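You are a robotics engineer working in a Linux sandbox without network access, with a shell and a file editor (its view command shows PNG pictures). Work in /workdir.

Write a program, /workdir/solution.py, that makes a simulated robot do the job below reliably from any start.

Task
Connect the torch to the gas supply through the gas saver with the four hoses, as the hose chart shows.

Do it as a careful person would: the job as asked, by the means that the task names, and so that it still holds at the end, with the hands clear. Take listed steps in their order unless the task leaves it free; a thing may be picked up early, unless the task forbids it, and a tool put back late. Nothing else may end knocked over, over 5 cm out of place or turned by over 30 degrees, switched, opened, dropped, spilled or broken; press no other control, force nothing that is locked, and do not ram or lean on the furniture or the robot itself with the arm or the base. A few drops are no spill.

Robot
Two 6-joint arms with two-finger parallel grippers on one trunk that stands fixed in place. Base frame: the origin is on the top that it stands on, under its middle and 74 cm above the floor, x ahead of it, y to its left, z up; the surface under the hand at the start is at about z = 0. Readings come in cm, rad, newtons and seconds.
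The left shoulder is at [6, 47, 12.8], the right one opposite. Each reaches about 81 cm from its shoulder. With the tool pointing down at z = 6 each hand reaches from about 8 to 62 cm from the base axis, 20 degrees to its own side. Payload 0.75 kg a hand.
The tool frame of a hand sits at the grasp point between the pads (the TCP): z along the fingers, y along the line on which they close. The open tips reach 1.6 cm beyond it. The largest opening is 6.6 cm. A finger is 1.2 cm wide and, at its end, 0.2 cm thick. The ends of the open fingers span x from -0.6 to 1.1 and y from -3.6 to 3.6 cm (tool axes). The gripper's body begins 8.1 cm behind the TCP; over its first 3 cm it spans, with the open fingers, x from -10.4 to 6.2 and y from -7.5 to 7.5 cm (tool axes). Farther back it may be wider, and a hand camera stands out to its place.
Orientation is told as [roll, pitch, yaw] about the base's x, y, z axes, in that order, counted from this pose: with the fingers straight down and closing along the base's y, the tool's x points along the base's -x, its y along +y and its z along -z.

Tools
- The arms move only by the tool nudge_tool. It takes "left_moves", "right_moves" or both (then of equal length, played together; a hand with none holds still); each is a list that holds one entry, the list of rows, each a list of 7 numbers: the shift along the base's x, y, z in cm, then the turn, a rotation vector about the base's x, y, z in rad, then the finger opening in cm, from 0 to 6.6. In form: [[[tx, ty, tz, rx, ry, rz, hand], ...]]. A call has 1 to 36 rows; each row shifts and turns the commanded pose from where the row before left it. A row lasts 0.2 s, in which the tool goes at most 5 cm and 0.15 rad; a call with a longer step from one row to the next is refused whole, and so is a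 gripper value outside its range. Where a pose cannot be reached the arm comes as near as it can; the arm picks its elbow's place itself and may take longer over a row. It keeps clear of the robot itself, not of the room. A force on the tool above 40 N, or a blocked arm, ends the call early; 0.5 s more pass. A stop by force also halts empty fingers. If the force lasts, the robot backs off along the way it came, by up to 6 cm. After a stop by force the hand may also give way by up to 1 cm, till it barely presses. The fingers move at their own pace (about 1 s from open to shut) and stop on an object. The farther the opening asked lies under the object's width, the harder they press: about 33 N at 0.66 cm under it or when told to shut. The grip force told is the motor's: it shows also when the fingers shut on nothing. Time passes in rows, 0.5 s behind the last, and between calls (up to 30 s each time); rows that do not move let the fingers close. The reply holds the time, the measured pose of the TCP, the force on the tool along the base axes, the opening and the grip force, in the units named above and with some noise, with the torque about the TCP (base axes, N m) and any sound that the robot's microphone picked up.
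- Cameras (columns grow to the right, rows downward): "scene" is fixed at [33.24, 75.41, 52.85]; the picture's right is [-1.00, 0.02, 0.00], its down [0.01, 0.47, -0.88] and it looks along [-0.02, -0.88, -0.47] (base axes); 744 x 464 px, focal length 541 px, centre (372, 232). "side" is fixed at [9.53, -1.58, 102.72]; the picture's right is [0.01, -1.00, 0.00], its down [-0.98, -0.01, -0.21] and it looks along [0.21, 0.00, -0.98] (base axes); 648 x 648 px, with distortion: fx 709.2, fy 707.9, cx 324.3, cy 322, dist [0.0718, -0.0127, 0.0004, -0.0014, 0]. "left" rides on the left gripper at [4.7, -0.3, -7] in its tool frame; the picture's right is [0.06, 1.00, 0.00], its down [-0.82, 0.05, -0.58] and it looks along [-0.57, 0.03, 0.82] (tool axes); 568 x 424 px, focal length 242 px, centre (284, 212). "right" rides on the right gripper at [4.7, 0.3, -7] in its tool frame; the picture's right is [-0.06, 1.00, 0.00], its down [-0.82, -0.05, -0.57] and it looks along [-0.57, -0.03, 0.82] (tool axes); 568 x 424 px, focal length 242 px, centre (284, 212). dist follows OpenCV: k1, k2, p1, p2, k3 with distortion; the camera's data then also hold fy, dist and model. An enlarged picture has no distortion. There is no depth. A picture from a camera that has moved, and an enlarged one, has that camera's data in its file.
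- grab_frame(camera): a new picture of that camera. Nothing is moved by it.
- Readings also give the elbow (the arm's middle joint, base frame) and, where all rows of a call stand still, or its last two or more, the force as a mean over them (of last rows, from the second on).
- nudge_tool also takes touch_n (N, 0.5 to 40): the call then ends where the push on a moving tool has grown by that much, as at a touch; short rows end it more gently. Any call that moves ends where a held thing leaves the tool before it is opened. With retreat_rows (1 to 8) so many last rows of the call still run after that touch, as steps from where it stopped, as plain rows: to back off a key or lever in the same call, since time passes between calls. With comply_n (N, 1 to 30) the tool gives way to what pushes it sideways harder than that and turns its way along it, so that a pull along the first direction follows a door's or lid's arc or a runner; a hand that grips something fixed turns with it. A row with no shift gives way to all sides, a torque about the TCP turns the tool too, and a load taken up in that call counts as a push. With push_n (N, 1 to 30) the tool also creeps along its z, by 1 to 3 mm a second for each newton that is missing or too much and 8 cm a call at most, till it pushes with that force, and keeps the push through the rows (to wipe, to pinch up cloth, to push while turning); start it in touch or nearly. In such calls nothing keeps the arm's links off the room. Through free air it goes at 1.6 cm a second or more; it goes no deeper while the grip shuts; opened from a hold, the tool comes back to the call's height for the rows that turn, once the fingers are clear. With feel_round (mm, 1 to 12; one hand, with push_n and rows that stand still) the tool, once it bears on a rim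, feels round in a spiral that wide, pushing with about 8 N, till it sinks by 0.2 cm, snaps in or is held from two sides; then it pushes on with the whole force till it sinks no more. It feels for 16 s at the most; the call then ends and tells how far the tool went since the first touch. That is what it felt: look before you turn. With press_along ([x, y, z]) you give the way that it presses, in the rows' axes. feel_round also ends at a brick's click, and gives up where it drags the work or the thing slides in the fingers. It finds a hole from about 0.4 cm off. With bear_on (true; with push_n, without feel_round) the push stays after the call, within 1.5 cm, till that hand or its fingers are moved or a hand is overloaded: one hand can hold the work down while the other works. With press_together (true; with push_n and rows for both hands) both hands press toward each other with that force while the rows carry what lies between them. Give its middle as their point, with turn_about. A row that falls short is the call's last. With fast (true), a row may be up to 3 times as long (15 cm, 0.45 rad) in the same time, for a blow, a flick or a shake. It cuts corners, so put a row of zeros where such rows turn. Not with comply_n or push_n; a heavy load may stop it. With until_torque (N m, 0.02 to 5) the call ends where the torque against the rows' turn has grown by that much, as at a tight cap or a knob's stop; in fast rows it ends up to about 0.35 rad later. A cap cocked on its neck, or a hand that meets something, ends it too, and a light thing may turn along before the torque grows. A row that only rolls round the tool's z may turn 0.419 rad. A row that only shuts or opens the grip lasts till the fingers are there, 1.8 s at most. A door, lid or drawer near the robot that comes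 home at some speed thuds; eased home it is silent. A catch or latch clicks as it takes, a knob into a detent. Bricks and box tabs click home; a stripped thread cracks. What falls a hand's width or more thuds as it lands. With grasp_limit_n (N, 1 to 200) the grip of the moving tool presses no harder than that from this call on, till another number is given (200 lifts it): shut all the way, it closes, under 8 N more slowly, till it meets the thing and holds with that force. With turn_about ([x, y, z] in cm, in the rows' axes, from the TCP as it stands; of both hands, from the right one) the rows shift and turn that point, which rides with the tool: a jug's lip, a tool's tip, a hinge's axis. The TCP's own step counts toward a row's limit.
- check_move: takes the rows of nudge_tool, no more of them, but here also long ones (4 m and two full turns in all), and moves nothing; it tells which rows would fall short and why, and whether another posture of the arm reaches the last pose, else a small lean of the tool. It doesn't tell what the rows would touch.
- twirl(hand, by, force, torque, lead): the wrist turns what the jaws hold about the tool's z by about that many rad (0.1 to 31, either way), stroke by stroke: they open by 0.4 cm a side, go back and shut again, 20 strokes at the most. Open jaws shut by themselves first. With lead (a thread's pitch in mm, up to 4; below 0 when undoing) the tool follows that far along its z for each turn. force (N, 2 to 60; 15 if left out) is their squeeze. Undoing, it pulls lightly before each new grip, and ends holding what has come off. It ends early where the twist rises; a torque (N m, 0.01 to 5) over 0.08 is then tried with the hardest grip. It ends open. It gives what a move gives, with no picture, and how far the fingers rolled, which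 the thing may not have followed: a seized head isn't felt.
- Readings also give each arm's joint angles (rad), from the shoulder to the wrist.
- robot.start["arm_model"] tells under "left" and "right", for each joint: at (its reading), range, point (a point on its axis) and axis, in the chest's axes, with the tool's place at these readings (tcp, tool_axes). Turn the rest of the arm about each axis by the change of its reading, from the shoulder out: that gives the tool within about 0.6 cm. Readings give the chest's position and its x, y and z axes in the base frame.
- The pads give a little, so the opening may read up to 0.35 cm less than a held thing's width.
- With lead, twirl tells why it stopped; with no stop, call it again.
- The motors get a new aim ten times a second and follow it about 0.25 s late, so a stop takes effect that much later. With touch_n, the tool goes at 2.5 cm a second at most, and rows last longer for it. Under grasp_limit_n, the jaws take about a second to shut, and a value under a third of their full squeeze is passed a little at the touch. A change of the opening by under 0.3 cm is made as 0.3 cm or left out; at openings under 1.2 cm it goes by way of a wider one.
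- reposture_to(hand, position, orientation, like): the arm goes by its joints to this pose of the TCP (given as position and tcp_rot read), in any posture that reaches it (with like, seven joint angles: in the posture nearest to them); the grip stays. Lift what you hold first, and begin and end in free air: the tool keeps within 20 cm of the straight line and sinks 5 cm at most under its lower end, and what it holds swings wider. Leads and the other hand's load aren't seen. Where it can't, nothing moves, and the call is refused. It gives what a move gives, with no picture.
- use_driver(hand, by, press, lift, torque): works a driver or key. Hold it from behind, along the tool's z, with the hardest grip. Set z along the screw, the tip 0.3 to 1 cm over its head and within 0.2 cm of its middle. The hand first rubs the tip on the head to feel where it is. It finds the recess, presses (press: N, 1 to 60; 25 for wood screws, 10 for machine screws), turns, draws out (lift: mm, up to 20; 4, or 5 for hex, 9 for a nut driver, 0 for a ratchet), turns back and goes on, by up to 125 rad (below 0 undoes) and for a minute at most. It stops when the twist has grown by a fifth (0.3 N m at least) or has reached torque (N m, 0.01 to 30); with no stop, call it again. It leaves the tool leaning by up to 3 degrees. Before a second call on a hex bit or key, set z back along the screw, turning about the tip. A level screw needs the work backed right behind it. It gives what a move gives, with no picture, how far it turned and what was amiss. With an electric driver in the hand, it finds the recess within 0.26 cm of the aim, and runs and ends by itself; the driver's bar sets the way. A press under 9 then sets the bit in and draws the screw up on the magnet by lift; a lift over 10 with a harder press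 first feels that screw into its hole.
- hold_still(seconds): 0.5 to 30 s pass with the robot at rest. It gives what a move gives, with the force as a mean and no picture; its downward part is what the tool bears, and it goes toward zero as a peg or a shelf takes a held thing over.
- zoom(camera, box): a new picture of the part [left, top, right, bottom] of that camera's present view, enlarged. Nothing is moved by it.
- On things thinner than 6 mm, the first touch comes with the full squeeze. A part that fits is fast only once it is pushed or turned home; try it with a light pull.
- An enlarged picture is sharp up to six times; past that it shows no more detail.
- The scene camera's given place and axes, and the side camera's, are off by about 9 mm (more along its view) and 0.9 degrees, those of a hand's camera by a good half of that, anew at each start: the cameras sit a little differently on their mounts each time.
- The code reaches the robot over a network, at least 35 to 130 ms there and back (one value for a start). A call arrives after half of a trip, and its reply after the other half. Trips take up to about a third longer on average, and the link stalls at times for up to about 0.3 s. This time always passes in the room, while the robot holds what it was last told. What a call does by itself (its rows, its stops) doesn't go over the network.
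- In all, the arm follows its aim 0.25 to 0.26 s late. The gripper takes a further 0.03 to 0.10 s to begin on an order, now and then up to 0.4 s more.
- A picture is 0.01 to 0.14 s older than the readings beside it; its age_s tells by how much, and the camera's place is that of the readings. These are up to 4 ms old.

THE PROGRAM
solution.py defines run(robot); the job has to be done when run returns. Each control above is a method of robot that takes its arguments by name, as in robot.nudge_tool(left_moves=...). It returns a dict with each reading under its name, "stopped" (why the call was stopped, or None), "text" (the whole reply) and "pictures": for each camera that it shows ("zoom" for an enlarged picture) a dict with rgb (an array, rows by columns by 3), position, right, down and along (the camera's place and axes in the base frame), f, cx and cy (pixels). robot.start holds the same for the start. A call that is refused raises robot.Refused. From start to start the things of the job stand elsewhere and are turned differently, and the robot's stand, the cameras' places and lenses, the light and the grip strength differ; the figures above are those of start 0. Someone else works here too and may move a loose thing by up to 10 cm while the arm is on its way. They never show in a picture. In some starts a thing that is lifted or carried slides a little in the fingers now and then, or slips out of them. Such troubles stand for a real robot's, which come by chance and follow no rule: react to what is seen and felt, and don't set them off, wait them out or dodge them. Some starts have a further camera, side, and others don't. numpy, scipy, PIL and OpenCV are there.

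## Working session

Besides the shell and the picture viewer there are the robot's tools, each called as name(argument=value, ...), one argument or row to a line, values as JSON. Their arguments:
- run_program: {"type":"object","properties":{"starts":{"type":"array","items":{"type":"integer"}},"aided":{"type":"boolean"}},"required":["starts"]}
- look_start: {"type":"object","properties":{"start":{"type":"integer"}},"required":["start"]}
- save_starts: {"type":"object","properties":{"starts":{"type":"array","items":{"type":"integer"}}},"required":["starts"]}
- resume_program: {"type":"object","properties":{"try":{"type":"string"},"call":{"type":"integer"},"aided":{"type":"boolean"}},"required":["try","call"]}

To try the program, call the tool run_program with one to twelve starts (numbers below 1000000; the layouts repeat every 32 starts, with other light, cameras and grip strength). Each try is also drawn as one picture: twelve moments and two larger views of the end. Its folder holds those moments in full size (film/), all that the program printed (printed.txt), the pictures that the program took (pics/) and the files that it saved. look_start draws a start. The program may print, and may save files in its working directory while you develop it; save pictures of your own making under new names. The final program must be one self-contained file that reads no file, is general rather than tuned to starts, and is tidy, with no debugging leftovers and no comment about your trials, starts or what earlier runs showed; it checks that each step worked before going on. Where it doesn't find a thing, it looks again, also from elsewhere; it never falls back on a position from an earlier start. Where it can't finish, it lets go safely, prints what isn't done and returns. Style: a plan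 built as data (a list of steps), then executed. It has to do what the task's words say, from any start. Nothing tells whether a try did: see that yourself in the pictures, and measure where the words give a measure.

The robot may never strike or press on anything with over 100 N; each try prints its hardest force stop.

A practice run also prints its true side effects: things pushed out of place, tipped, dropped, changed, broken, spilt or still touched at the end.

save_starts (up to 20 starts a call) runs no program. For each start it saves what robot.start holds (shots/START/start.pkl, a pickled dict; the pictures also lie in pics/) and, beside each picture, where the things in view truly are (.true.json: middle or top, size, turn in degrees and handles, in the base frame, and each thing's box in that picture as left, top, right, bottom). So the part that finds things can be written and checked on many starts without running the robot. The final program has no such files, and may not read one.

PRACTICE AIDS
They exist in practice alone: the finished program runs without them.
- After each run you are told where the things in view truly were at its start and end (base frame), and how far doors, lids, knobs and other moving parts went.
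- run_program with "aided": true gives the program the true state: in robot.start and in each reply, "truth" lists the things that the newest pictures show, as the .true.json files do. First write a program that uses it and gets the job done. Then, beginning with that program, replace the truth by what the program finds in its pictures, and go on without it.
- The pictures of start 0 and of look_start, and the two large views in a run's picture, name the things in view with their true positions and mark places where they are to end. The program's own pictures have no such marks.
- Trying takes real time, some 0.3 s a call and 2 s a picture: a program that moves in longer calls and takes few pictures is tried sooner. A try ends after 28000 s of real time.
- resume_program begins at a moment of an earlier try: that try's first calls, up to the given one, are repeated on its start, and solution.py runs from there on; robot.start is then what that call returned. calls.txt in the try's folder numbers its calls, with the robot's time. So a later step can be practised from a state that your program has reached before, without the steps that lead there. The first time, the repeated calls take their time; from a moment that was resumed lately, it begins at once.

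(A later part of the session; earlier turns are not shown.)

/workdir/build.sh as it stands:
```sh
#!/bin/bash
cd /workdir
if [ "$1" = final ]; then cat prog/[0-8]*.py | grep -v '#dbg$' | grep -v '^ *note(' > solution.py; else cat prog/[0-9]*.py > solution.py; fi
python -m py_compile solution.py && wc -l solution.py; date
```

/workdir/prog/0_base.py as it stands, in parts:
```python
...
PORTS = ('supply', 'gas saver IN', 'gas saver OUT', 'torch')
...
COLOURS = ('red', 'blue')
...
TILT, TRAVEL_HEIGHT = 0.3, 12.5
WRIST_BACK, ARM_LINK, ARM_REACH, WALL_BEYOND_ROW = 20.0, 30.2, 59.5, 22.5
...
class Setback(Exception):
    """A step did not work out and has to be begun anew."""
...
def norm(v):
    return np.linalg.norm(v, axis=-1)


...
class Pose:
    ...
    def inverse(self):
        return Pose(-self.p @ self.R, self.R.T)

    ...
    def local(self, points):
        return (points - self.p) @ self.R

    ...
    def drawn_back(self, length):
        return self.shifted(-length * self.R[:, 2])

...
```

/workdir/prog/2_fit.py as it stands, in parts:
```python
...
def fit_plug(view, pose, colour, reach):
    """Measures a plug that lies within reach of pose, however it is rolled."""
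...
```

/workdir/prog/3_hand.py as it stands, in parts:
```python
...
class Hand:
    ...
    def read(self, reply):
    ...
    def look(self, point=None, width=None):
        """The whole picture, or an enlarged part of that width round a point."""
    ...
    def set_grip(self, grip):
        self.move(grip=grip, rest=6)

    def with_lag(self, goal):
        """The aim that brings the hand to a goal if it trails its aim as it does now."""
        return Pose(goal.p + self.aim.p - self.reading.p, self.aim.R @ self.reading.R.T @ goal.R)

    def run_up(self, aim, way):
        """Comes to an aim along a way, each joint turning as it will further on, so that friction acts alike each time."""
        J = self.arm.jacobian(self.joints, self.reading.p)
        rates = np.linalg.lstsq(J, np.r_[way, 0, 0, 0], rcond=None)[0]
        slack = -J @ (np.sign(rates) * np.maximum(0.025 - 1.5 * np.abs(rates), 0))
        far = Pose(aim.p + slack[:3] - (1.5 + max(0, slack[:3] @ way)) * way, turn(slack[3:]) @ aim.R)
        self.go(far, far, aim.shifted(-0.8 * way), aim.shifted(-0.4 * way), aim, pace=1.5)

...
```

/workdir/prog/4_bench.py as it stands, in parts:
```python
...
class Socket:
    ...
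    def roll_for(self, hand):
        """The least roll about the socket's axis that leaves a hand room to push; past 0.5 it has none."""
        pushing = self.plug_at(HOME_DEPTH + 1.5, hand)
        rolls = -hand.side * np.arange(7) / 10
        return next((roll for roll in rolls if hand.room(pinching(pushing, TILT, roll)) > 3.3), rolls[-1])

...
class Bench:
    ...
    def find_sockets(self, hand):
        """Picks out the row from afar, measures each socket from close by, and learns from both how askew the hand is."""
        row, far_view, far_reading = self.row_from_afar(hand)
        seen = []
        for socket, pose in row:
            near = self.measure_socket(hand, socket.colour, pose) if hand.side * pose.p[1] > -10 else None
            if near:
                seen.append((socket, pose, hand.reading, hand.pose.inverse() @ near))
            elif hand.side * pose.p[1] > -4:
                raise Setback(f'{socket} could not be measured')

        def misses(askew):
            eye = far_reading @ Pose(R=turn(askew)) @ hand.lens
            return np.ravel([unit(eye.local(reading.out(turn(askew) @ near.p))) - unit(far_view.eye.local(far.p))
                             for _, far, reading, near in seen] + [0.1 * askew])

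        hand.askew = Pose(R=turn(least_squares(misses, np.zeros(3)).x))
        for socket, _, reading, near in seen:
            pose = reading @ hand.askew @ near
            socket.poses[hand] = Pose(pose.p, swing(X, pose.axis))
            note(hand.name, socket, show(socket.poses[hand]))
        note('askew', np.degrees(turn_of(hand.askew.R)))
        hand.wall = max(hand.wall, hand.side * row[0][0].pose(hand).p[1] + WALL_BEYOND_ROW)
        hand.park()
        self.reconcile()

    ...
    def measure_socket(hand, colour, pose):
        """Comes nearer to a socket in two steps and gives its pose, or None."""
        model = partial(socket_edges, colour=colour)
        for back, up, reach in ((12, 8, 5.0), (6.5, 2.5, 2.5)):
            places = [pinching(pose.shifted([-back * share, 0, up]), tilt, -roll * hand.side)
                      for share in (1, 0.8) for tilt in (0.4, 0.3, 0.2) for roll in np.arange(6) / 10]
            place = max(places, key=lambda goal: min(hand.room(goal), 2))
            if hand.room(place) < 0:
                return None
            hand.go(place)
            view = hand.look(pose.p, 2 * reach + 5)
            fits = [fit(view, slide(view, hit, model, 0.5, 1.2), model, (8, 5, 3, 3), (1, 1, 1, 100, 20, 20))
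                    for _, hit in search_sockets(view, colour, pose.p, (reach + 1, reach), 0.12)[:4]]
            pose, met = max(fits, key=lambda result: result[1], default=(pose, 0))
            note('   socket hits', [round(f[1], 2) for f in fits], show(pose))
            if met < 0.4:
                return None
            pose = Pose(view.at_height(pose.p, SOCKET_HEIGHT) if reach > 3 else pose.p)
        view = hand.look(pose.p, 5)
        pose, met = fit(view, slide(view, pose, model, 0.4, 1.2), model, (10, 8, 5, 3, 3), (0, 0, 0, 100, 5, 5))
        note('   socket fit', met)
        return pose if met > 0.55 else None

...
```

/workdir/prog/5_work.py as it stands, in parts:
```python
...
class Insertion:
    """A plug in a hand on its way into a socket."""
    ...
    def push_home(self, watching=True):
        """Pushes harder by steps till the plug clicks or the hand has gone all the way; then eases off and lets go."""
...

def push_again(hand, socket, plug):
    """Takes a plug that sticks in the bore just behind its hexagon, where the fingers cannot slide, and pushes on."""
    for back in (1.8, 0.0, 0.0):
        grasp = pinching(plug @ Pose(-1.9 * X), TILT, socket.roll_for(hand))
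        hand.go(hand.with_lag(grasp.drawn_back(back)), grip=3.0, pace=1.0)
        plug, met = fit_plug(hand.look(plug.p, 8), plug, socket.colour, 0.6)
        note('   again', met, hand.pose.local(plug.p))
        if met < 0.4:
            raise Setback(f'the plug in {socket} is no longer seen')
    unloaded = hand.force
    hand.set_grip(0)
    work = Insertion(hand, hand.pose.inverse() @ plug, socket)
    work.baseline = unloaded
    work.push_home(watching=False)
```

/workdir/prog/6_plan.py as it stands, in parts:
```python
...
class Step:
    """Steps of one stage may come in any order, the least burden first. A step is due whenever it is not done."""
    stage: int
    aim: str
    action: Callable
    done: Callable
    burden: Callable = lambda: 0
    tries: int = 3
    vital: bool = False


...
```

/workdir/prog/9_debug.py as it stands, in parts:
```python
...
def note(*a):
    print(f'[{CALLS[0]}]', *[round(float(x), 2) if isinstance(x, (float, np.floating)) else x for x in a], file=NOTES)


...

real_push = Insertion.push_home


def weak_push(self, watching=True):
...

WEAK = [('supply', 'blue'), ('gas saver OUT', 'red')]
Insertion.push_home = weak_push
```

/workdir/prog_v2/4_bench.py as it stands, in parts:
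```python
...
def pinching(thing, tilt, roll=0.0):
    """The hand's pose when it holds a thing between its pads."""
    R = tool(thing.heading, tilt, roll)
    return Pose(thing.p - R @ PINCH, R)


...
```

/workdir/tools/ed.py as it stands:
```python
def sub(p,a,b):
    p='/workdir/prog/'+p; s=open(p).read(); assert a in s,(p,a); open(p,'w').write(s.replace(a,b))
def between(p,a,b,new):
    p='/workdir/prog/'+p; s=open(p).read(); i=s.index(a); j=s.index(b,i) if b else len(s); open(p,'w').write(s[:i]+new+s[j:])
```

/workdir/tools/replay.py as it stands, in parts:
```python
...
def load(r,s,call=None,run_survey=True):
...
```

```bash
cd /workdir && cp -r prog prog_v4 && cd tools && python - <<'E'
from ed import *
between('5_work.py','def push_again',None,'''def push_again(hand, socket, plug):
    """Takes a plug that sticks in the bore just behind its hexagon, where the fingers cannot slide, and pushes on."""
    hand.set_grip(3.4)
    for back in (1.8, -0.2, -0.2, -0.2, -0.2):
        grasp = pinching(plug @ Pose(-1.9 * X), TILT, socket.roll_for(hand)).drawn_back(back)
        hand.run_up(hand.with_lag(grasp), plug.axis)
        plug, met = fit_plug(hand.look(plug.p, 8), plug, socket.colour, 0.6)
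        note('   again', met, hand.pose.local(plug.p), hand.force)
        if met < 0.4:
            raise Setback(f'the plug in {socket} is no longer seen')
        if back < 0 and norm(hand.pose.p - grasp.p) < 0.1:
            break
    unloaded = hand.force
    hand.set_grip(0)
    if not 0.7 < hand.opening < 2.15:
        hand.set_grip(3.6)
        raise Setback(f'the fingers did not close on the plug in {socket}')
    work = Insertion(hand, hand.pose.inverse() @ plug, socket)
    work.baseline = unloaded
    work.push_home(watching=False)
''')
sub('4_bench.py','''        seen = []
        for socket, pose in row:
''','''        hand.wall, seen = max(hand.wall, hand.side * row[0][1].p[1] + WALL_BEYOND_ROW - 3), []
        for socket, pose in row:
''')
sub('4_bench.py','for share in (1, 0.8) for','for share in (1, 0.8, 0.65) for')
sub('6_plan.py','tries: int = 3','tries: int = 4')
sub('9_debug.py',"WEAK = [('supply', 'blue'), ('gas saver OUT', 'red')]","WEAK = [(p, c) for p in PORTS for c in COLOURS]")
E
cd .. && ./build.sh
```

```text
1468 solution.py
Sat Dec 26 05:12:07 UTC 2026
```

run_program(
  starts=[66,67,85],
)

```text
start 66: the program ran to its end; ended at 1149 s after 789 calls; force stops 0; side effects: none; picture: runs/027_start66/film.png
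truly, at the start (base frame, cm): blue hose middle [22.6, 16.0, 0.5]; blue hose plug middle [36.0, 28.5, 0.9], turned -94.0 degrees; blue hose plug middle [34.2, 2.0, 0.9], turned -93.0 degrees; red hose middle [20.1, 15.6, 1.1]; red hose plug middle [26.9, 24.7, 0.9], turned -73.0 degrees; red hose plug middle [30.5, 14.2, 0.9], turned -57.0 degrees; blue hose middle [17.3, -22.3, 0.7]; blue hose plug middle [28.0, -7.5, 0.9], turned -78.0 degrees; blue hose plug middle [31.3, -32.8, 0.9], turned -80.0 degrees; red hose middle [20.2, -12.2, 0.5]; red hose plug middle [28.6, -4.2, 0.9], turned -84.0 degrees; red hose plug middle [30.3, -17.9, 0.9], turned -81.0 degrees; hose chart middle [55.2, -2.1, 14.8], turned -92.0 degrees
truly, at the end (base frame, cm): blue hose middle [25.0, 16.2, 2.3]; blue hose plug middle [37.2, 29.5, 4.5], turned -90.0 degrees; blue hose plug middle [37.2, 3.0, 4.5], turned -90.0 degrees; red hose middle [28.1, 16.3, 3.6]; red hose plug middle [37.3, 23.5, 4.5], turned -90.0 degrees; red hose plug middle [37.3, 9.0, 4.5], turned -90.0 degrees; blue hose middle [25.0, -19.8, 2.3]; blue hose plug middle [37.3, -7.0, 4.5], turned -89.0 degrees; blue hose plug middle [37.3, -32.5, 4.5], turned -90.0 degrees; red hose middle [28.1, -20.2, 3.4]; red hose plug middle [37.2, -13.0, 4.4], turned -90.0 degrees; red hose plug middle [37.3, -27.5, 4.5], turned -90.0 degrees; scrap tray middle [23.0, 49.0, 1.5], turned -90.0 degrees; brown diaphragm middle [31.0, 60.0, 0.9], turned -90.0 degrees; hose chart middle [55.2, -2.1, 14.8], turned -92.0 degrees
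Could not yet plug a hose into the blue socket of the supply: its plug had to be drawn clear first.
Could not yet plug a hose into the blue socket of the gas saver OUT: the blue plug is not where it was seen.
Could not yet plug a hose into the blue socket of the gas saver OUT: its plug had to be drawn clear first.
The four hoses are connected and all plugs are latched.

start 67: the program ran to its end; ended at 1362 s after 917 calls; force stops 0; side effects: none; picture: runs/027_start67/film.png
truly, at the start (base frame, cm): blue hose middle [20.3, 10.5, 0.7]; blue hose plug middle [30.4, 26.2, 0.9], turned -76.0 degrees; blue hose plug middle [34.8, -0.2, 0.9], turned -78.0 degrees; red hose middle [30.3, 19.4, 0.5]; red hose plug middle [40.0, 27.5, 0.9], turned -94.0 degrees; red hose plug middle [39.0, 13.0, 0.9], turned -94.0 degrees; blue hose middle [27.3, -4.5, 0.5]; blue hose plug middle [42.4, 5.1, 0.9], turned -103.0 degrees; blue hose plug middle [36.6, -19.7, 0.9], turned -103.0 degrees; red hose middle [38.6, -25.6, 0.5]; red hose plug middle [49.9, -20.3, 0.9], turned -108.0 degrees; red hose plug middle [45.5, -34.1, 0.9], turned -108.0 degrees; hose chart middle [65.8, -0.3, 14.8], turned -93.0 degrees
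truly, at the end (base frame, cm): blue hose middle [35.0, 16.2, 2.3]; blue hose plug middle [47.3, 29.5, 4.5], turned -90.0 degrees; blue hose plug middle [47.2, 3.0, 4.4], turned -90.0 degrees; red hose middle [38.2, 14.9, 3.6]; red hose plug middle [47.3, 23.5, 4.5], turned -90.0 degrees; red hose plug middle [47.3, 9.0, 4.5], turned -90.0 degrees; blue hose middle [35.0, -19.8, 2.3]; blue hose plug middle [47.3, -7.0, 4.5], turned -89.0 degrees; blue hose plug middle [47.3, -32.5, 4.5], turned -90.0 degrees; red hose middle [38.1, -21.6, 4.0]; red hose plug middle [47.3, -13.0, 4.5], turned -89.0 degrees; red hose plug middle [47.3, -27.5, 4.5], turned -90.0 degrees; scrap tray middle [33.0, 49.0, 1.5], turned -90.0 degrees; brown diaphragm middle [41.0, 60.0, 0.9], turned -90.0 degrees
Could not yet plug a hose into the blue socket of the gas saver OUT: its plug had to be drawn clear first.
Could not yet plug a hose into the red socket of the gas saver OUT: its plug had to be drawn clear first.
Could not yet plug a hose into the blue socket of the torch: the blue hose is not seen.
Could not yet plug a hose into the blue socket of the gas saver OUT: the blue hose is not seen.
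Could not yet plug a hose into the blue socket of the torch: its plug had to be drawn clear first.
Could not yet plug a hose into the blue socket of the gas saver OUT: the fingers did not close on the blue plug alone.
Could not yet plug a hose into the blue socket of the gas saver OUT: its plug had to be drawn clear first.
The four hoses are connected and all plugs are latched.

start 85: the program ran to its end; ended at 1059 s after 696 calls; force stops 0; side effects: none; picture: runs/027_start85/film.png
truly, at the start (base frame, cm): blue hose middle [30.1, 23.3, 0.7]; blue hose plug middle [42.6, 35.2, 0.9], turned -94.0 degrees; blue hose plug middle [43.3, 10.9, 0.9], turned -90.0 degrees; red hose middle [36.4, 11.0, 0.5]; red hose plug middle [46.4, 16.7, 0.9], turned -101.0 degrees; red hose plug middle [44.7, 2.2, 0.9], turned -101.0 degrees; blue hose middle [25.8, -17.4, 0.5]; blue hose plug middle [37.1, -3.6, 0.9], turned -85.0 degrees; blue hose plug middle [39.4, -29.0, 0.9], turned -85.0 degrees; red hose middle [31.6, -18.5, 0.5]; red hose plug middle [39.9, -10.2, 0.9], turned -83.0 degrees; red hose plug middle [41.6, -24.6, 0.9], turned -83.0 degrees; hose chart middle [65.9, 6.6, 14.8], turned -90.0 degrees
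truly, at the end (base frame, cm): blue hose middle [35.0, 21.2, 2.3]; blue hose plug middle [47.3, 34.5, 4.5], turned -90.0 degrees; blue hose plug middle [47.3, 8.0, 4.5], turned -91.0 degrees; red hose middle [38.1, 21.3, 3.7]; red hose plug middle [47.3, 28.5, 4.5], turned -90.0 degrees; red hose plug middle [47.3, 14.0, 4.5], turned -90.0 degrees; blue hose middle [35.0, -14.8, 2.3]; blue hose plug middle [47.3, -2.0, 4.5], turned -89.0 degrees; blue hose plug middle [47.3, -27.5, 4.5], turned -90.0 degrees; red hose middle [38.1, -15.2, 3.6]; red hose plug middle [47.3, -8.0, 4.5], turned -89.0 degrees; red hose plug middle [47.3, -22.5, 4.5], turned -90.0 degrees; scrap tray middle [33.0, 54.0, 1.5], turned -90.0 degrees
Could not yet plug a hose into the red socket of the torch: the red socket of the torch holds no plug.
The four hoses are connected and all plugs are latched.
```

```bash
cd /workdir && cat > tools/again.py <<'E'
import re,glob,sys
for d in sorted(glob.glob(f'/workdir/runs/{sys.argv[1]}*')):
    L=open(d+'/notes.txt').read().split('\n')
    last=None;n=0;pr=[]
    for l in L:
        if ' again ' in l and '*' not in l: last=l;n+=1;pr=[]
        elif last and ' press ' in l: pr.append(l)
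        elif last and ('RESULT' in l or 'SETBACK' in l):
            print(d[-7:], n, last.split('again')[1], len(pr), l.split('socket of the')[1]); last=None;n=0
E
python tools/again.py 027; grep -B12 -A3 "holds no plug" runs/027_start85/notes.txt | grep -v "head pan" | cut -c1-230
```

```text
start66 2  0.83 [-1.55 -0.02  1.3 ] [-2.9  2.8 -0.4] 7  supply True [1.4  0.12 0.19]
start66 3  0.83 [-1.55  0.06  1.25] [-2.7 -0.8  1.3] 6  torch True [1.4  0.04 0.1 ]
start66 2  0.88 [-1.46  0.    1.27] [-3.   3.4 -0.1] 7  gas saver IN True [1.39 0.19 0.04]
start66 5  0.83 [-1.68  0.03  1.06] [-2.3  3.4 -0.8] 7  gas saver IN True [ 1.5   0.27 -0.16]
start66 3  0.94 [-1.42 -0.03  1.3 ] [-3.2 -2.3 -1. ] 7  torch True [ 1.4  -0.06  0.12]
start66 3  0.78 [-1.48  0.03  1.22] [-2.   1.4 -0.6] 7  supply True [1.31 0.19 0.27]
start66 2  0.83 [-1.48 -0.03  1.26] [-2.2 -3.4 -0.2] 7  gas saver OUT True [ 1.45 -0.12  0.  ]
start66 2  0.82 [-1.47 -0.08  1.37] [-2.2 -4.   0. ] 8  gas saver OUT True [ 1.47 -0.28 -0.21]
start67 3  0.85 [-1.47  0.    1.28] [-3.2  2.2  0.1] 7  supply True [ 1.53 -0.12  0.  ]
start67 3  0.9 [-1.45 -0.01  1.2 ] [-3.1 -0.9  0. ] 8  torch True [ 1.34 -0.11  0.25]
start67 2  0.82 [-1.58  0.02  1.39] [-2.5  1.3 -0.8] 8  supply True [ 1.53 -0.    0.05]
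start67 5  0.81 [-1.47 -0.04  1.35] [-2.9  4.1  0.3] 9  gas saver IN True [ 1.39  0.1  -0.09]
start67 2  0.8 [-1.56 -0.06  1.27] [-5.3  4.1 -0.3] 8  gas saver IN True [ 1.57  0.05 -0.26]
start67 5  0.83 [-1.46 -0.02  1.41] [-3.3 -3.8  0.7] 6  gas saver OUT True [ 1.37 -0.2   0.11]
start67 2  0.84 [-1.57 -0.    1.26] [-2.5 -1.4  0.4] 6  torch True [ 1.31 -0.03  0.18]
start67 2  0.8 [-1.46 -0.    1.32] [-3.3 -4.3  0.3] 7  gas saver OUT True [ 1.37 -0.14 -0.09]
start85 2  0.79 [-1.55 -0.02  1.31] [-3.8  4.  -0.5] 7  gas saver IN True [ 1.48  0.3  -0.03]
start85 2  0.8 [-1.48 -0.01  1.33] [-3.2  2.  -0.5] 7  supply True [1.42 0.1  0.21]
start85 2  0.81 [-1.54 -0.02  1.38] [-4.1 -5.3 -0.4] 6  gas saver OUT True [ 1.56 -0.14 -0.04]
start85 2  0.79 [-1.55 -0.02  1.37] [-3.9 -4.  -0.9] 8  gas saver OUT True [ 1.62 -0.21 -0.15]
start85 3  0.81 [-1.46 -0.03  1.34] [-3.3 -2.   0. ] 7  torch True [ 1.55 -0.07  0.14]
start85 3  0.88 [-1.37 -0.03  1.37] [-2.6 -2.8 -0.3] 7  torch True [ 1.5  -0.14  0.09]
start85 4  0.83 [-1.43 -0.    1.34] [-4.   3.5 -0.6] 7  gas saver IN True [1.42 0.19 0.08]
start85 2  0.79 [-1.47 -0.01  1.29] [-3.6  1.2  0.3] 7  supply True [1.43 0.1  0.18]
[111]       socket [ 48.69 -22.31   4.34] [-0.   2.5  1.5] 0.89
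[111]    see tip [-0.39  0.04 -0.03] ang [0.2 0.2] met 0.68 held [ 0.31 -0.01  0.96] tilt 0.31 o 1.85 F [-4.2 -3.5 -0.8]
[112]       * 125.2 ['the right tool went since the first touch: [0.51, -0.06, -0.01]', 'stopped in row 3 (right hand): it sank and bears again, or is held from two sides; the commanded pose is now the measured one']
[113]       socket [ 48.68 -22.34   4.34] [-0.   2.5  1.5] 0.8
[113]    see tip [0.38 0.   0.  ] ang [-0.3  1.4] met 0.67 held [ 0.32 -0.01  0.94] tilt 0.28 o 1.85 F [-1.5 -1.1  1.4]
[114]       press 2 tip [0.22 0.   0.04] ang [0.  0.3] F [-8.31 -5.21 -3.24] o 1.85 False
[115]       press 6 tip [ 0.26 -0.01  0.04] ang [ 0.4 -0.2] F [-8.92 -3.25 -2.55] o 1.85 False
[116]       press 0 tip [ 0.07 -0.04 -0.04] ang [-0.5 -0.4] F [-3.25 -0.59  3.41] o 1.85 False
[116] WEAK the red socket of the torch [ 0.07 -0.04 -0.04]
[120]    inspect the red socket of the torch 0.14 [-0.42  0.    1.5 ]
[123]    inspect the red socket of the torch 0.15 [-1.07 -0.    2.23]
[126]    inspect the red socket of the torch 0.19 [-0.07 -0.07  1.84]
[126] SETBACK plug a hose into the red socket of the torch the red socket of the torch holds no plug
[141]    hose blue 1.5 [ 39. -29.   0.] [37. -3.  0.] 
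[141]    hose red 1.7 [ 44. -23.  15.] [ 40. -10.  14.] 
[141]    hose blue 1.7 [43. 11.  0.] [42. 35.  0.] 
```

```bash
cd /workdir && python - <<'E'
s=open('prog/9_debug.py').read()
i=s.index('\n\nreal_push = ')
open('tools/weak_hook.py.txt','w').write(s[i:])
open('prog/9_debug.py','w').write(s[:i].rstrip('\n')+'\n')
E
./build.sh final; awk 'length>120 {print NR": "length": "$0}' solution.py; python -m pyflakes solution.py 2>&1 | head; ls shots | head -40 | tr '\n' ' '
```

```text
1375 solution.py
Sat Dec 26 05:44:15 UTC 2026
190: 124:     body = np.minimum(*[mean(colour, grid(along, y, 0)) for y in (-0.7, 0.7)]) * mean(colour, grid(along, [-0.3, 0.3], 0.6))
264: 124:         breaks.append(norm(np.diff(rgb, axis=2)).sum(2) / (norm(rgb).mean(2) + 20) + 1 - view.paint(colour, points).mean(2))
284: 121:         own, other = (np.max([view.paint(name, at) for view in views], 0) for name in sorted(COLOURS, key=colour.__ne__))
297: 122:             total = cost + 3 * miss + 3 * (1 - way @ end.axis) + (11 * (count * step / length - 1)) ** 2 + 99 * (miss > 2)
402: 123:         contrast = ((view.sample(at - step * across, image) - view.sample(at + step * across, image)) * edges[:, 3]).sum(2)
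539: 130:         self.clicks += sum(line.startswith('heard') and ('snap' in line or 'click' in line) for line in reply['text'].split('\n'))
630: 123:         """Comes to an aim along a way, each joint turning as it will further on, so that friction acts alike each time."""
679: 121:             fingers, met = fit(view, slide(view, self.pose, model, 1.5, 1.5), model, (5, 3, 3), (1, 1, 1, 150, 150, 100))
771: 121:         row = np.array(sorted((socket.pose().p for socket in self.sockets.values() if socket.poses), key=lambda p: p[1]))
782: 122:         """Picks out the row from afar, measures each socket from close by, and learns from both how askew the hand is."""
808: 123:         gaps = [socket.poses[left].p - socket.poses[right].p for socket in self.sockets.values() if len(socket.poses) == 2]
818: 123:         for tilt, inward, height in ((0.46, 0, 52), (0.46, 0.3, 52), (0.62, 0.15, 48), (0.36, 0.15, 52), (0.5, -0.25, 52)):
823: 127:             if len(pairs) == 3 and np.ptp(middles[:, 0]) < 7 and norm(middles[0] - middles[1]) > norm(middles[1] - middles[2]):
824: 137:                 row = [(self.sockets[port, colour], pair[colour]) for port, pair in zip(PORTS[::hand.side], pairs) for colour in COLOURS]
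881: 128:             targets = [Pose(views[1].at_height(end.pose.out(FERRULE_END * X), PLUG_HEIGHT), end.pose.R) @ Pose(-FERRULE_END * X)
897: 126:             view, plug_likeness, colour, np.array([36, 0, PLUG_HEIGHT]), (28, 58), np.arange(24) * np.pi / 12, 0.33, 0.5 * Z)]
899: 140:             if pose.p[0] < self.face_line(pose.p) + 8 and all(norm(pose.p - view.at_height(end.pose.p, PLUG_HEIGHT)) > 2.2 for end in ends):
927: 121:         """By how many points of its path a plug has to be drawn back, lest its hose hook round one of the other link."""
945: 130:         choices = [(min(hand.room(pinching(plug, tilt)), 2.5) - 9 * abs(tilt - TILT) - 4 * abs(socket.roll_for(hand)), hand, tilt)
947: 132:                    if abs(plug.heading) < 1.4 and hand.room(pinching(plug, tilt)) > 0 and not self.in_the_way(pinching(plug, tilt))]
958: 127:         """How ill it suits to serve this socket next: its plug is hard to get at, or its hose would cover or tangle others."""
972: 135:         buried = any(distances(end.path[[k for k in end.dips(plug) if k < 20]], plug.path[:24]).min(initial=9) < 1.5 for plug in loose)
973: 121:         tangles = max(2 * buried, 3.2 * any(end.wraps(plug, socket) for plug in loose), 9 * bool(self.snag(end, socket)))
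974: 124:         awkward = 2 * min(self.crowding(end, end.pose, 1.9), 1) + end.hidden + (self.hold_for(end.pose, socket) is None) / 2
982: 125:     beside = [plug.level().out(grid(np.linspace(-0.8, 0.6, 8), side * np.array([1.3, 1.45, 1.6]), -0.3)) for side in (-1, 1)]
983: 131:     upon = [plug.level().out(points) for points in (grid([1.35, 1.55, 1.75], [-0.4, 0, 0.4], 0.87), grid([2.5, 2.8, 3.1], 0, 0.3))]
1072: 121:             taut = norm(spot.p + shift - path[-1]) > max(0.85 * HOSE_STEP * (len(path) - tug.k), norm(spot.p - path[-1]))
1075: 147:             tug.cost += ((10 if end.other.socket else 2) * taut + 4 * unserved + 3 * brushing + bench.crowding(end, plug, 3.5) + 0.08 * norm(shift)
1076: 130:                          + abs(plug.heading) + 0.5 * max(0, snag - j) + (norm(bench.tugged - spot.p - shift) < 2).sum() - carried)
1334: 122:     plan = [Step(0, f'calibrate the {hand.name} camera', hand.learn_camera, lambda hand=hand: hand.calibrated, vital=True)
python3.13: No module named pyflakes
0 1 10 11 12 13 14 15 16 17 18 19 2 20 21 22 23 24 25 26 27 28 29 3 30 31 4 5 6 7 8 9 
```

```bash
cd /workdir && ls runs/024_start2/pics | head -30; ls v | head -60 | tr '\n' ' '; ls shots/0/pics; python - <<'E'
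import json
print(json.load(open('/workdir/shots/0/pics/000_left.true.json')) if __import__('os').path.exists('/workdir/shots/0/pics/000_left.true.json') else '')
E
```

```text
000_left.json
000_left.png
000_right.json
000_right.png
000_scene.json
000_scene.png
000_side.json
000_side.png
L0.pkl L1.pkl L2.pkl a.jpg a.png b.jpg probe.py 000_left.json
000_left.png
000_left.true.json
000_right.json
000_right.png
000_right.true.json
000_scene.json
000_scene.png
000_scene.true.json
000_side.json
000_side.png
000_side.true.json
{'time_s': 0.0, 'things': [{'name': 'blue hose', 'centre': [17.5, 11.0, 0.5], 'corners': [[13.2, 19.6, 0.4], [17.2, 1.9, 0.4], [30.1, 0.7, 0.9], [23.3, 26.3, 0.9]], 'top_z': 0.9, 'box': [185, 0, 409, 107]}, {'name': 'blue hose plug', 'centre': [26.2, 27.0, 0.9], 'size': [2.0, 1.7, 5.6], 'yaw': -75.0, 'tilt': 90, 'foot_top_z': [0.0, 1.7], 'box': [395, 52, 412, 103]}, {'name': 'blue hose plug', 'centre': [33.0, 1.4, 0.9], 'size': [2.0, 1.7, 5.6], 'yaw': -75.0, 'tilt': 90, 'foot_top_z': [0.0, 1.7], 'box': [202, 105, 224, 147]}, {'name': 'red hose', 'centre': [31.1, 18.5, 0.5], 'corners': [[28.1, 23.1, 0.4], [29.8, 12.9, 0.4], [38.0, 11.9, 0.9], [36.6, 26.3, 0.9]], 'top_z': 0.9, 'box': [281, 81, 383, 162]}, {'name': 'red hose plug', 'centre': [39.6, 26.6, 0.9], 'size': [2.0, 1.7, 5.6], 'yaw': -85.0, 'tilt': 90, 'foot_top_z': [0.0, 1.7], 'box': [369, 154, 382, 170]}, {'name': 'red hose plug', 'centre': [41.0, 12.2, 0.9], 'size': [2.0, 1.7, 5.6], 'yaw': -85.0, 'tilt': 90, 'foot_top_z': [0.0, 1.7], 'box': [279, 160, 292, 193]}, {'name': 'blue hose', 'centre': [23.9, -25.8, 0.7], 'corners': [[19.2, -17.5, 1.1], [23.4, -34.4, 0.4], [37.3, -33.4, 0.9], [28.0, -10.3, 0.9]], 'top_z': 1.2, 'box': [20, 0, 122, 88]}, {'name': 'blue hose plug', 'centre': [30.7, -8.9, 0.9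], 'size': [2.0, 1.7, 5.6], 'yaw': -63.0, 'tilt': 90, 'foot_top_z': [0.0, 1.7], 'box': [117, 85, 154, 128]}, {'name': 'blue hose plug', 'centre': [40.0, -32.1, 0.9], 'size': [2.0, 1.7, 5.6], 'yaw': -64.0, 'tilt': 90, 'foot_top_z': [0.0, 1.7], 'box': [0, 151, 31, 181]}, {'name': 'red hose', 'centre': [18.7, -11.9, 0.5], 'corners': [[16.1, -7.3, 0.4], [17.0, -17.6, 0.4], [25.1, -18.2, 0.9], [24.7, -3.9, 0.9]], 'top_z': 0.9, 'box': [14, 0, 165, 60]}, {'name': 'red hose plug', 'centre': [27.6, -3.3, 0.9], 'size': [2.0, 1.7, 5.6], 'yaw': -79.0, 'tilt': 90, 'foot_top_z': [0.0, 1.7], 'box': [157, 58, 184, 109]}, {'name': 'red hose plug', 'centre': [28.1, -17.6, 0.9], 'size': [2.0, 1.7, 5.6], 'yaw': -78.0, 'tilt': 90, 'foot_top_z': [0.0, 1.7], 'box': [43, 59, 82, 109]}, {'name': 'hose chart', 'centre': [61.2, -5.8, 14.8], 'size': [42.0, 10.3, 29.6], 'yaw': -89.0, 'tilt': 0, 'foot_top_z': [0.0, 29.6], 'box': [72, 239, 305, 424]}]}
```

```bash
cd /workdir && ls runs/027_start66/pics | sed -n 1,40p | tr '\n' ' '; python - <<'E'
import glob,cv2,numpy as np,re
ims=[];seen=set()
for d in sorted(glob.glob('runs/0[12]*_start*'),reverse=True):
    s=int(d.split('start')[1])%32
    if s in seen: continue
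    ps=[p for p in sorted(glob.glob(d+'/pics/*_left.png'))]
    if len(ps)<6: continue
    seen.add(s)
    im=cv2.imread(ps[4]); im=im[::-1,::-1].copy()
    im=im[0:170,200:568]
    cv2.putText(im,str(s),(5,20),0,0.7,(0,255,0),2); ims.append(im)
print(len(ims))
while len(ims)%4: ims.append(ims[0]*0)
cv2.imwrite('v/a.jpg',np.vstack([np.hstack(ims[i:i+4]) for i in range(0,len(ims),4)]))
E
```

```text
000_left.json 000_left.png 000_right.json 000_right.png 000_scene.json 000_scene.png 000_side.json 000_side.png 002_left.json 002_left.png 004_left.json 004_left.png 007_left.json 007_left.png 010_right.json 010_right.png 013_right.json 013_right.png 015_right.json 015_right.png 019_left.json 019_left.png 021_zoom.json 021_zoom.png 023_zoom.json 023_zoom.png 024_zoom.json 024_zoom.png 027_zoom.json 027_zoom.png 029_zoom.json 029_zoom.png 030_zoom.json 030_zoom.png 032_zoom.json 032_zoom.png 034_zoom.json 034_zoom.png 036_zoom.json 036_zoom.png 32
```

View /workdir/v/a.jpg

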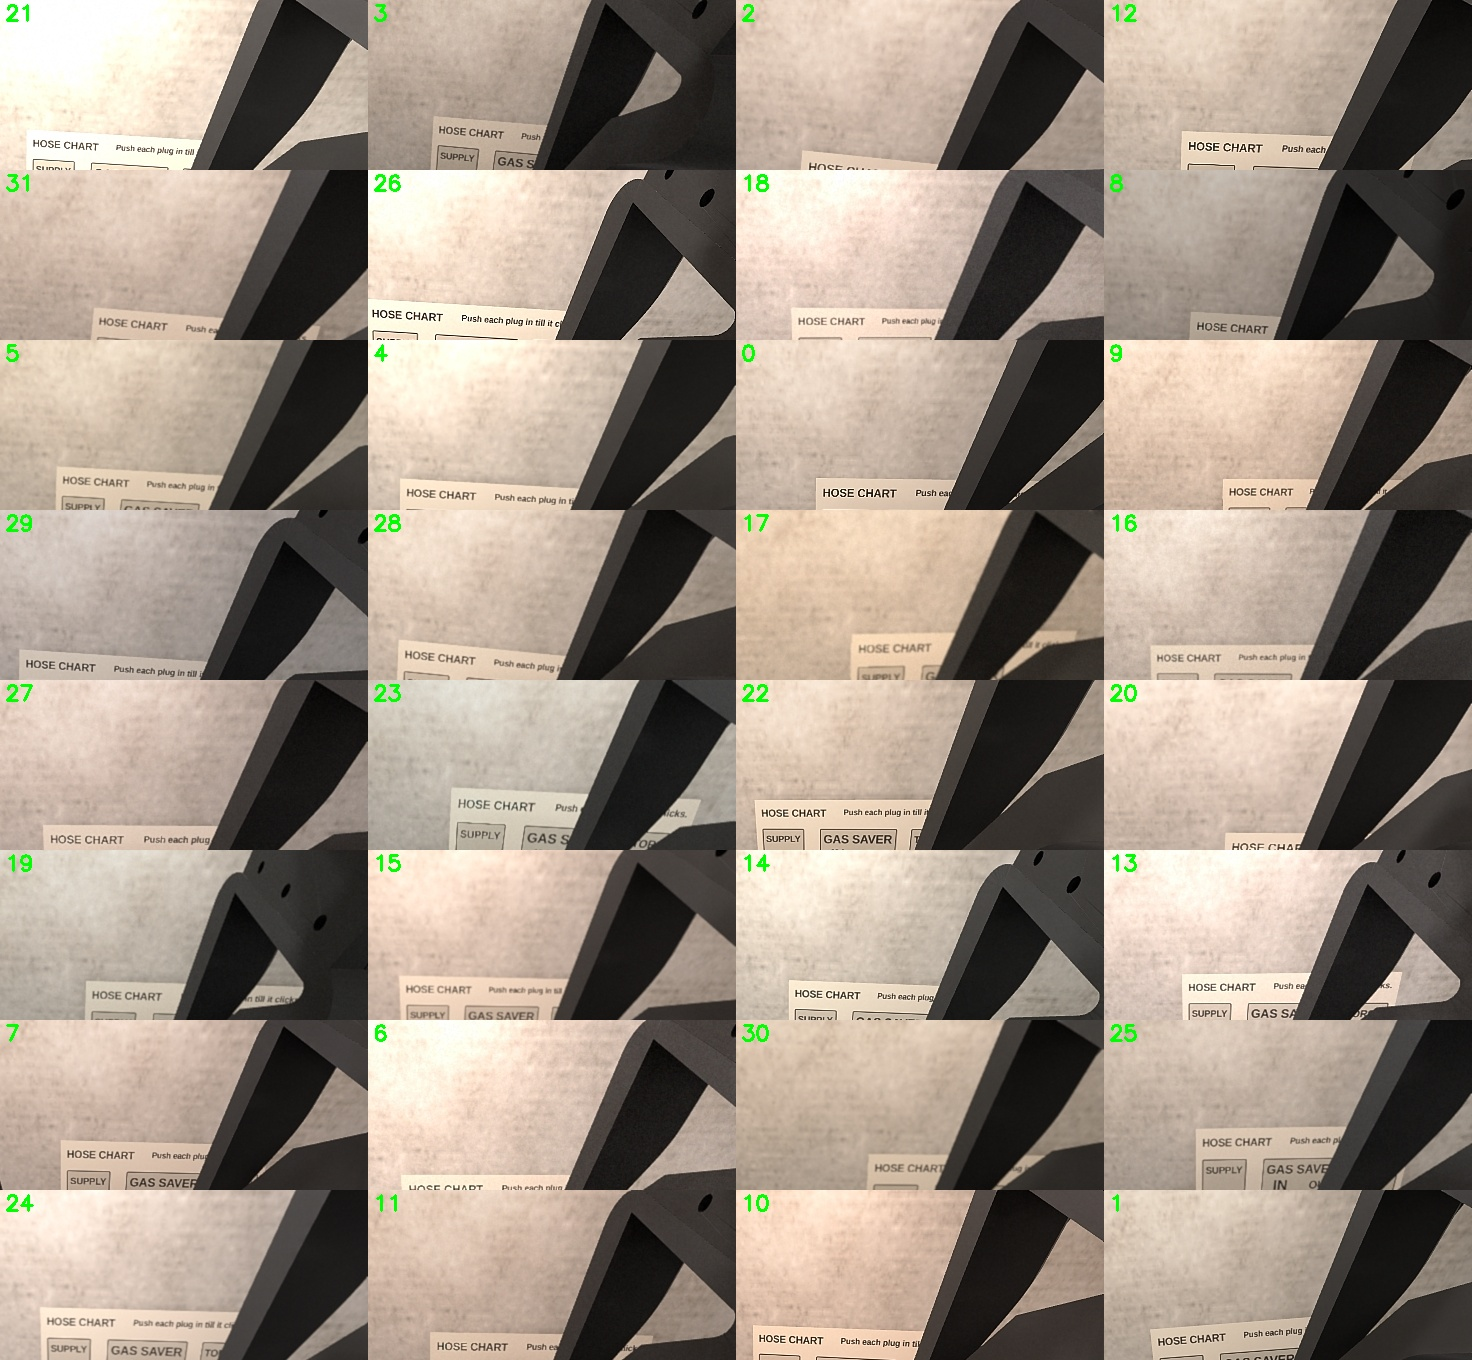

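```bash
cd /workdir && python - <<'E'
import glob,cv2,numpy as np,re
ims=[];seen=set()
for d in sorted(glob.glob('runs/0[12]*_start*'),reverse=True):
    s=int(d.split('start')[1])%32
    if s in seen: continue
    ps=[p for p in sorted(glob.glob(d+'/pics/*_left.png'))]
    if len(ps)<6: continue
    seen.add(s)
    im=cv2.imread(ps[4]); im=im[::-1,::-1].copy()
    im=im[110:290,200:480].copy()
    cv2.putText(im,str(s),(5,20),0,0.7,(0,255,0),2); ims.append(im)
while len(ims)%6: ims.append(ims[0]*0)
cv2.imwrite('v/a.jpg',np.vstack([np.hstack(ims[i:i+6]) for i in range(0,len(ims),6)]))
E
```

```text
(no output)
```

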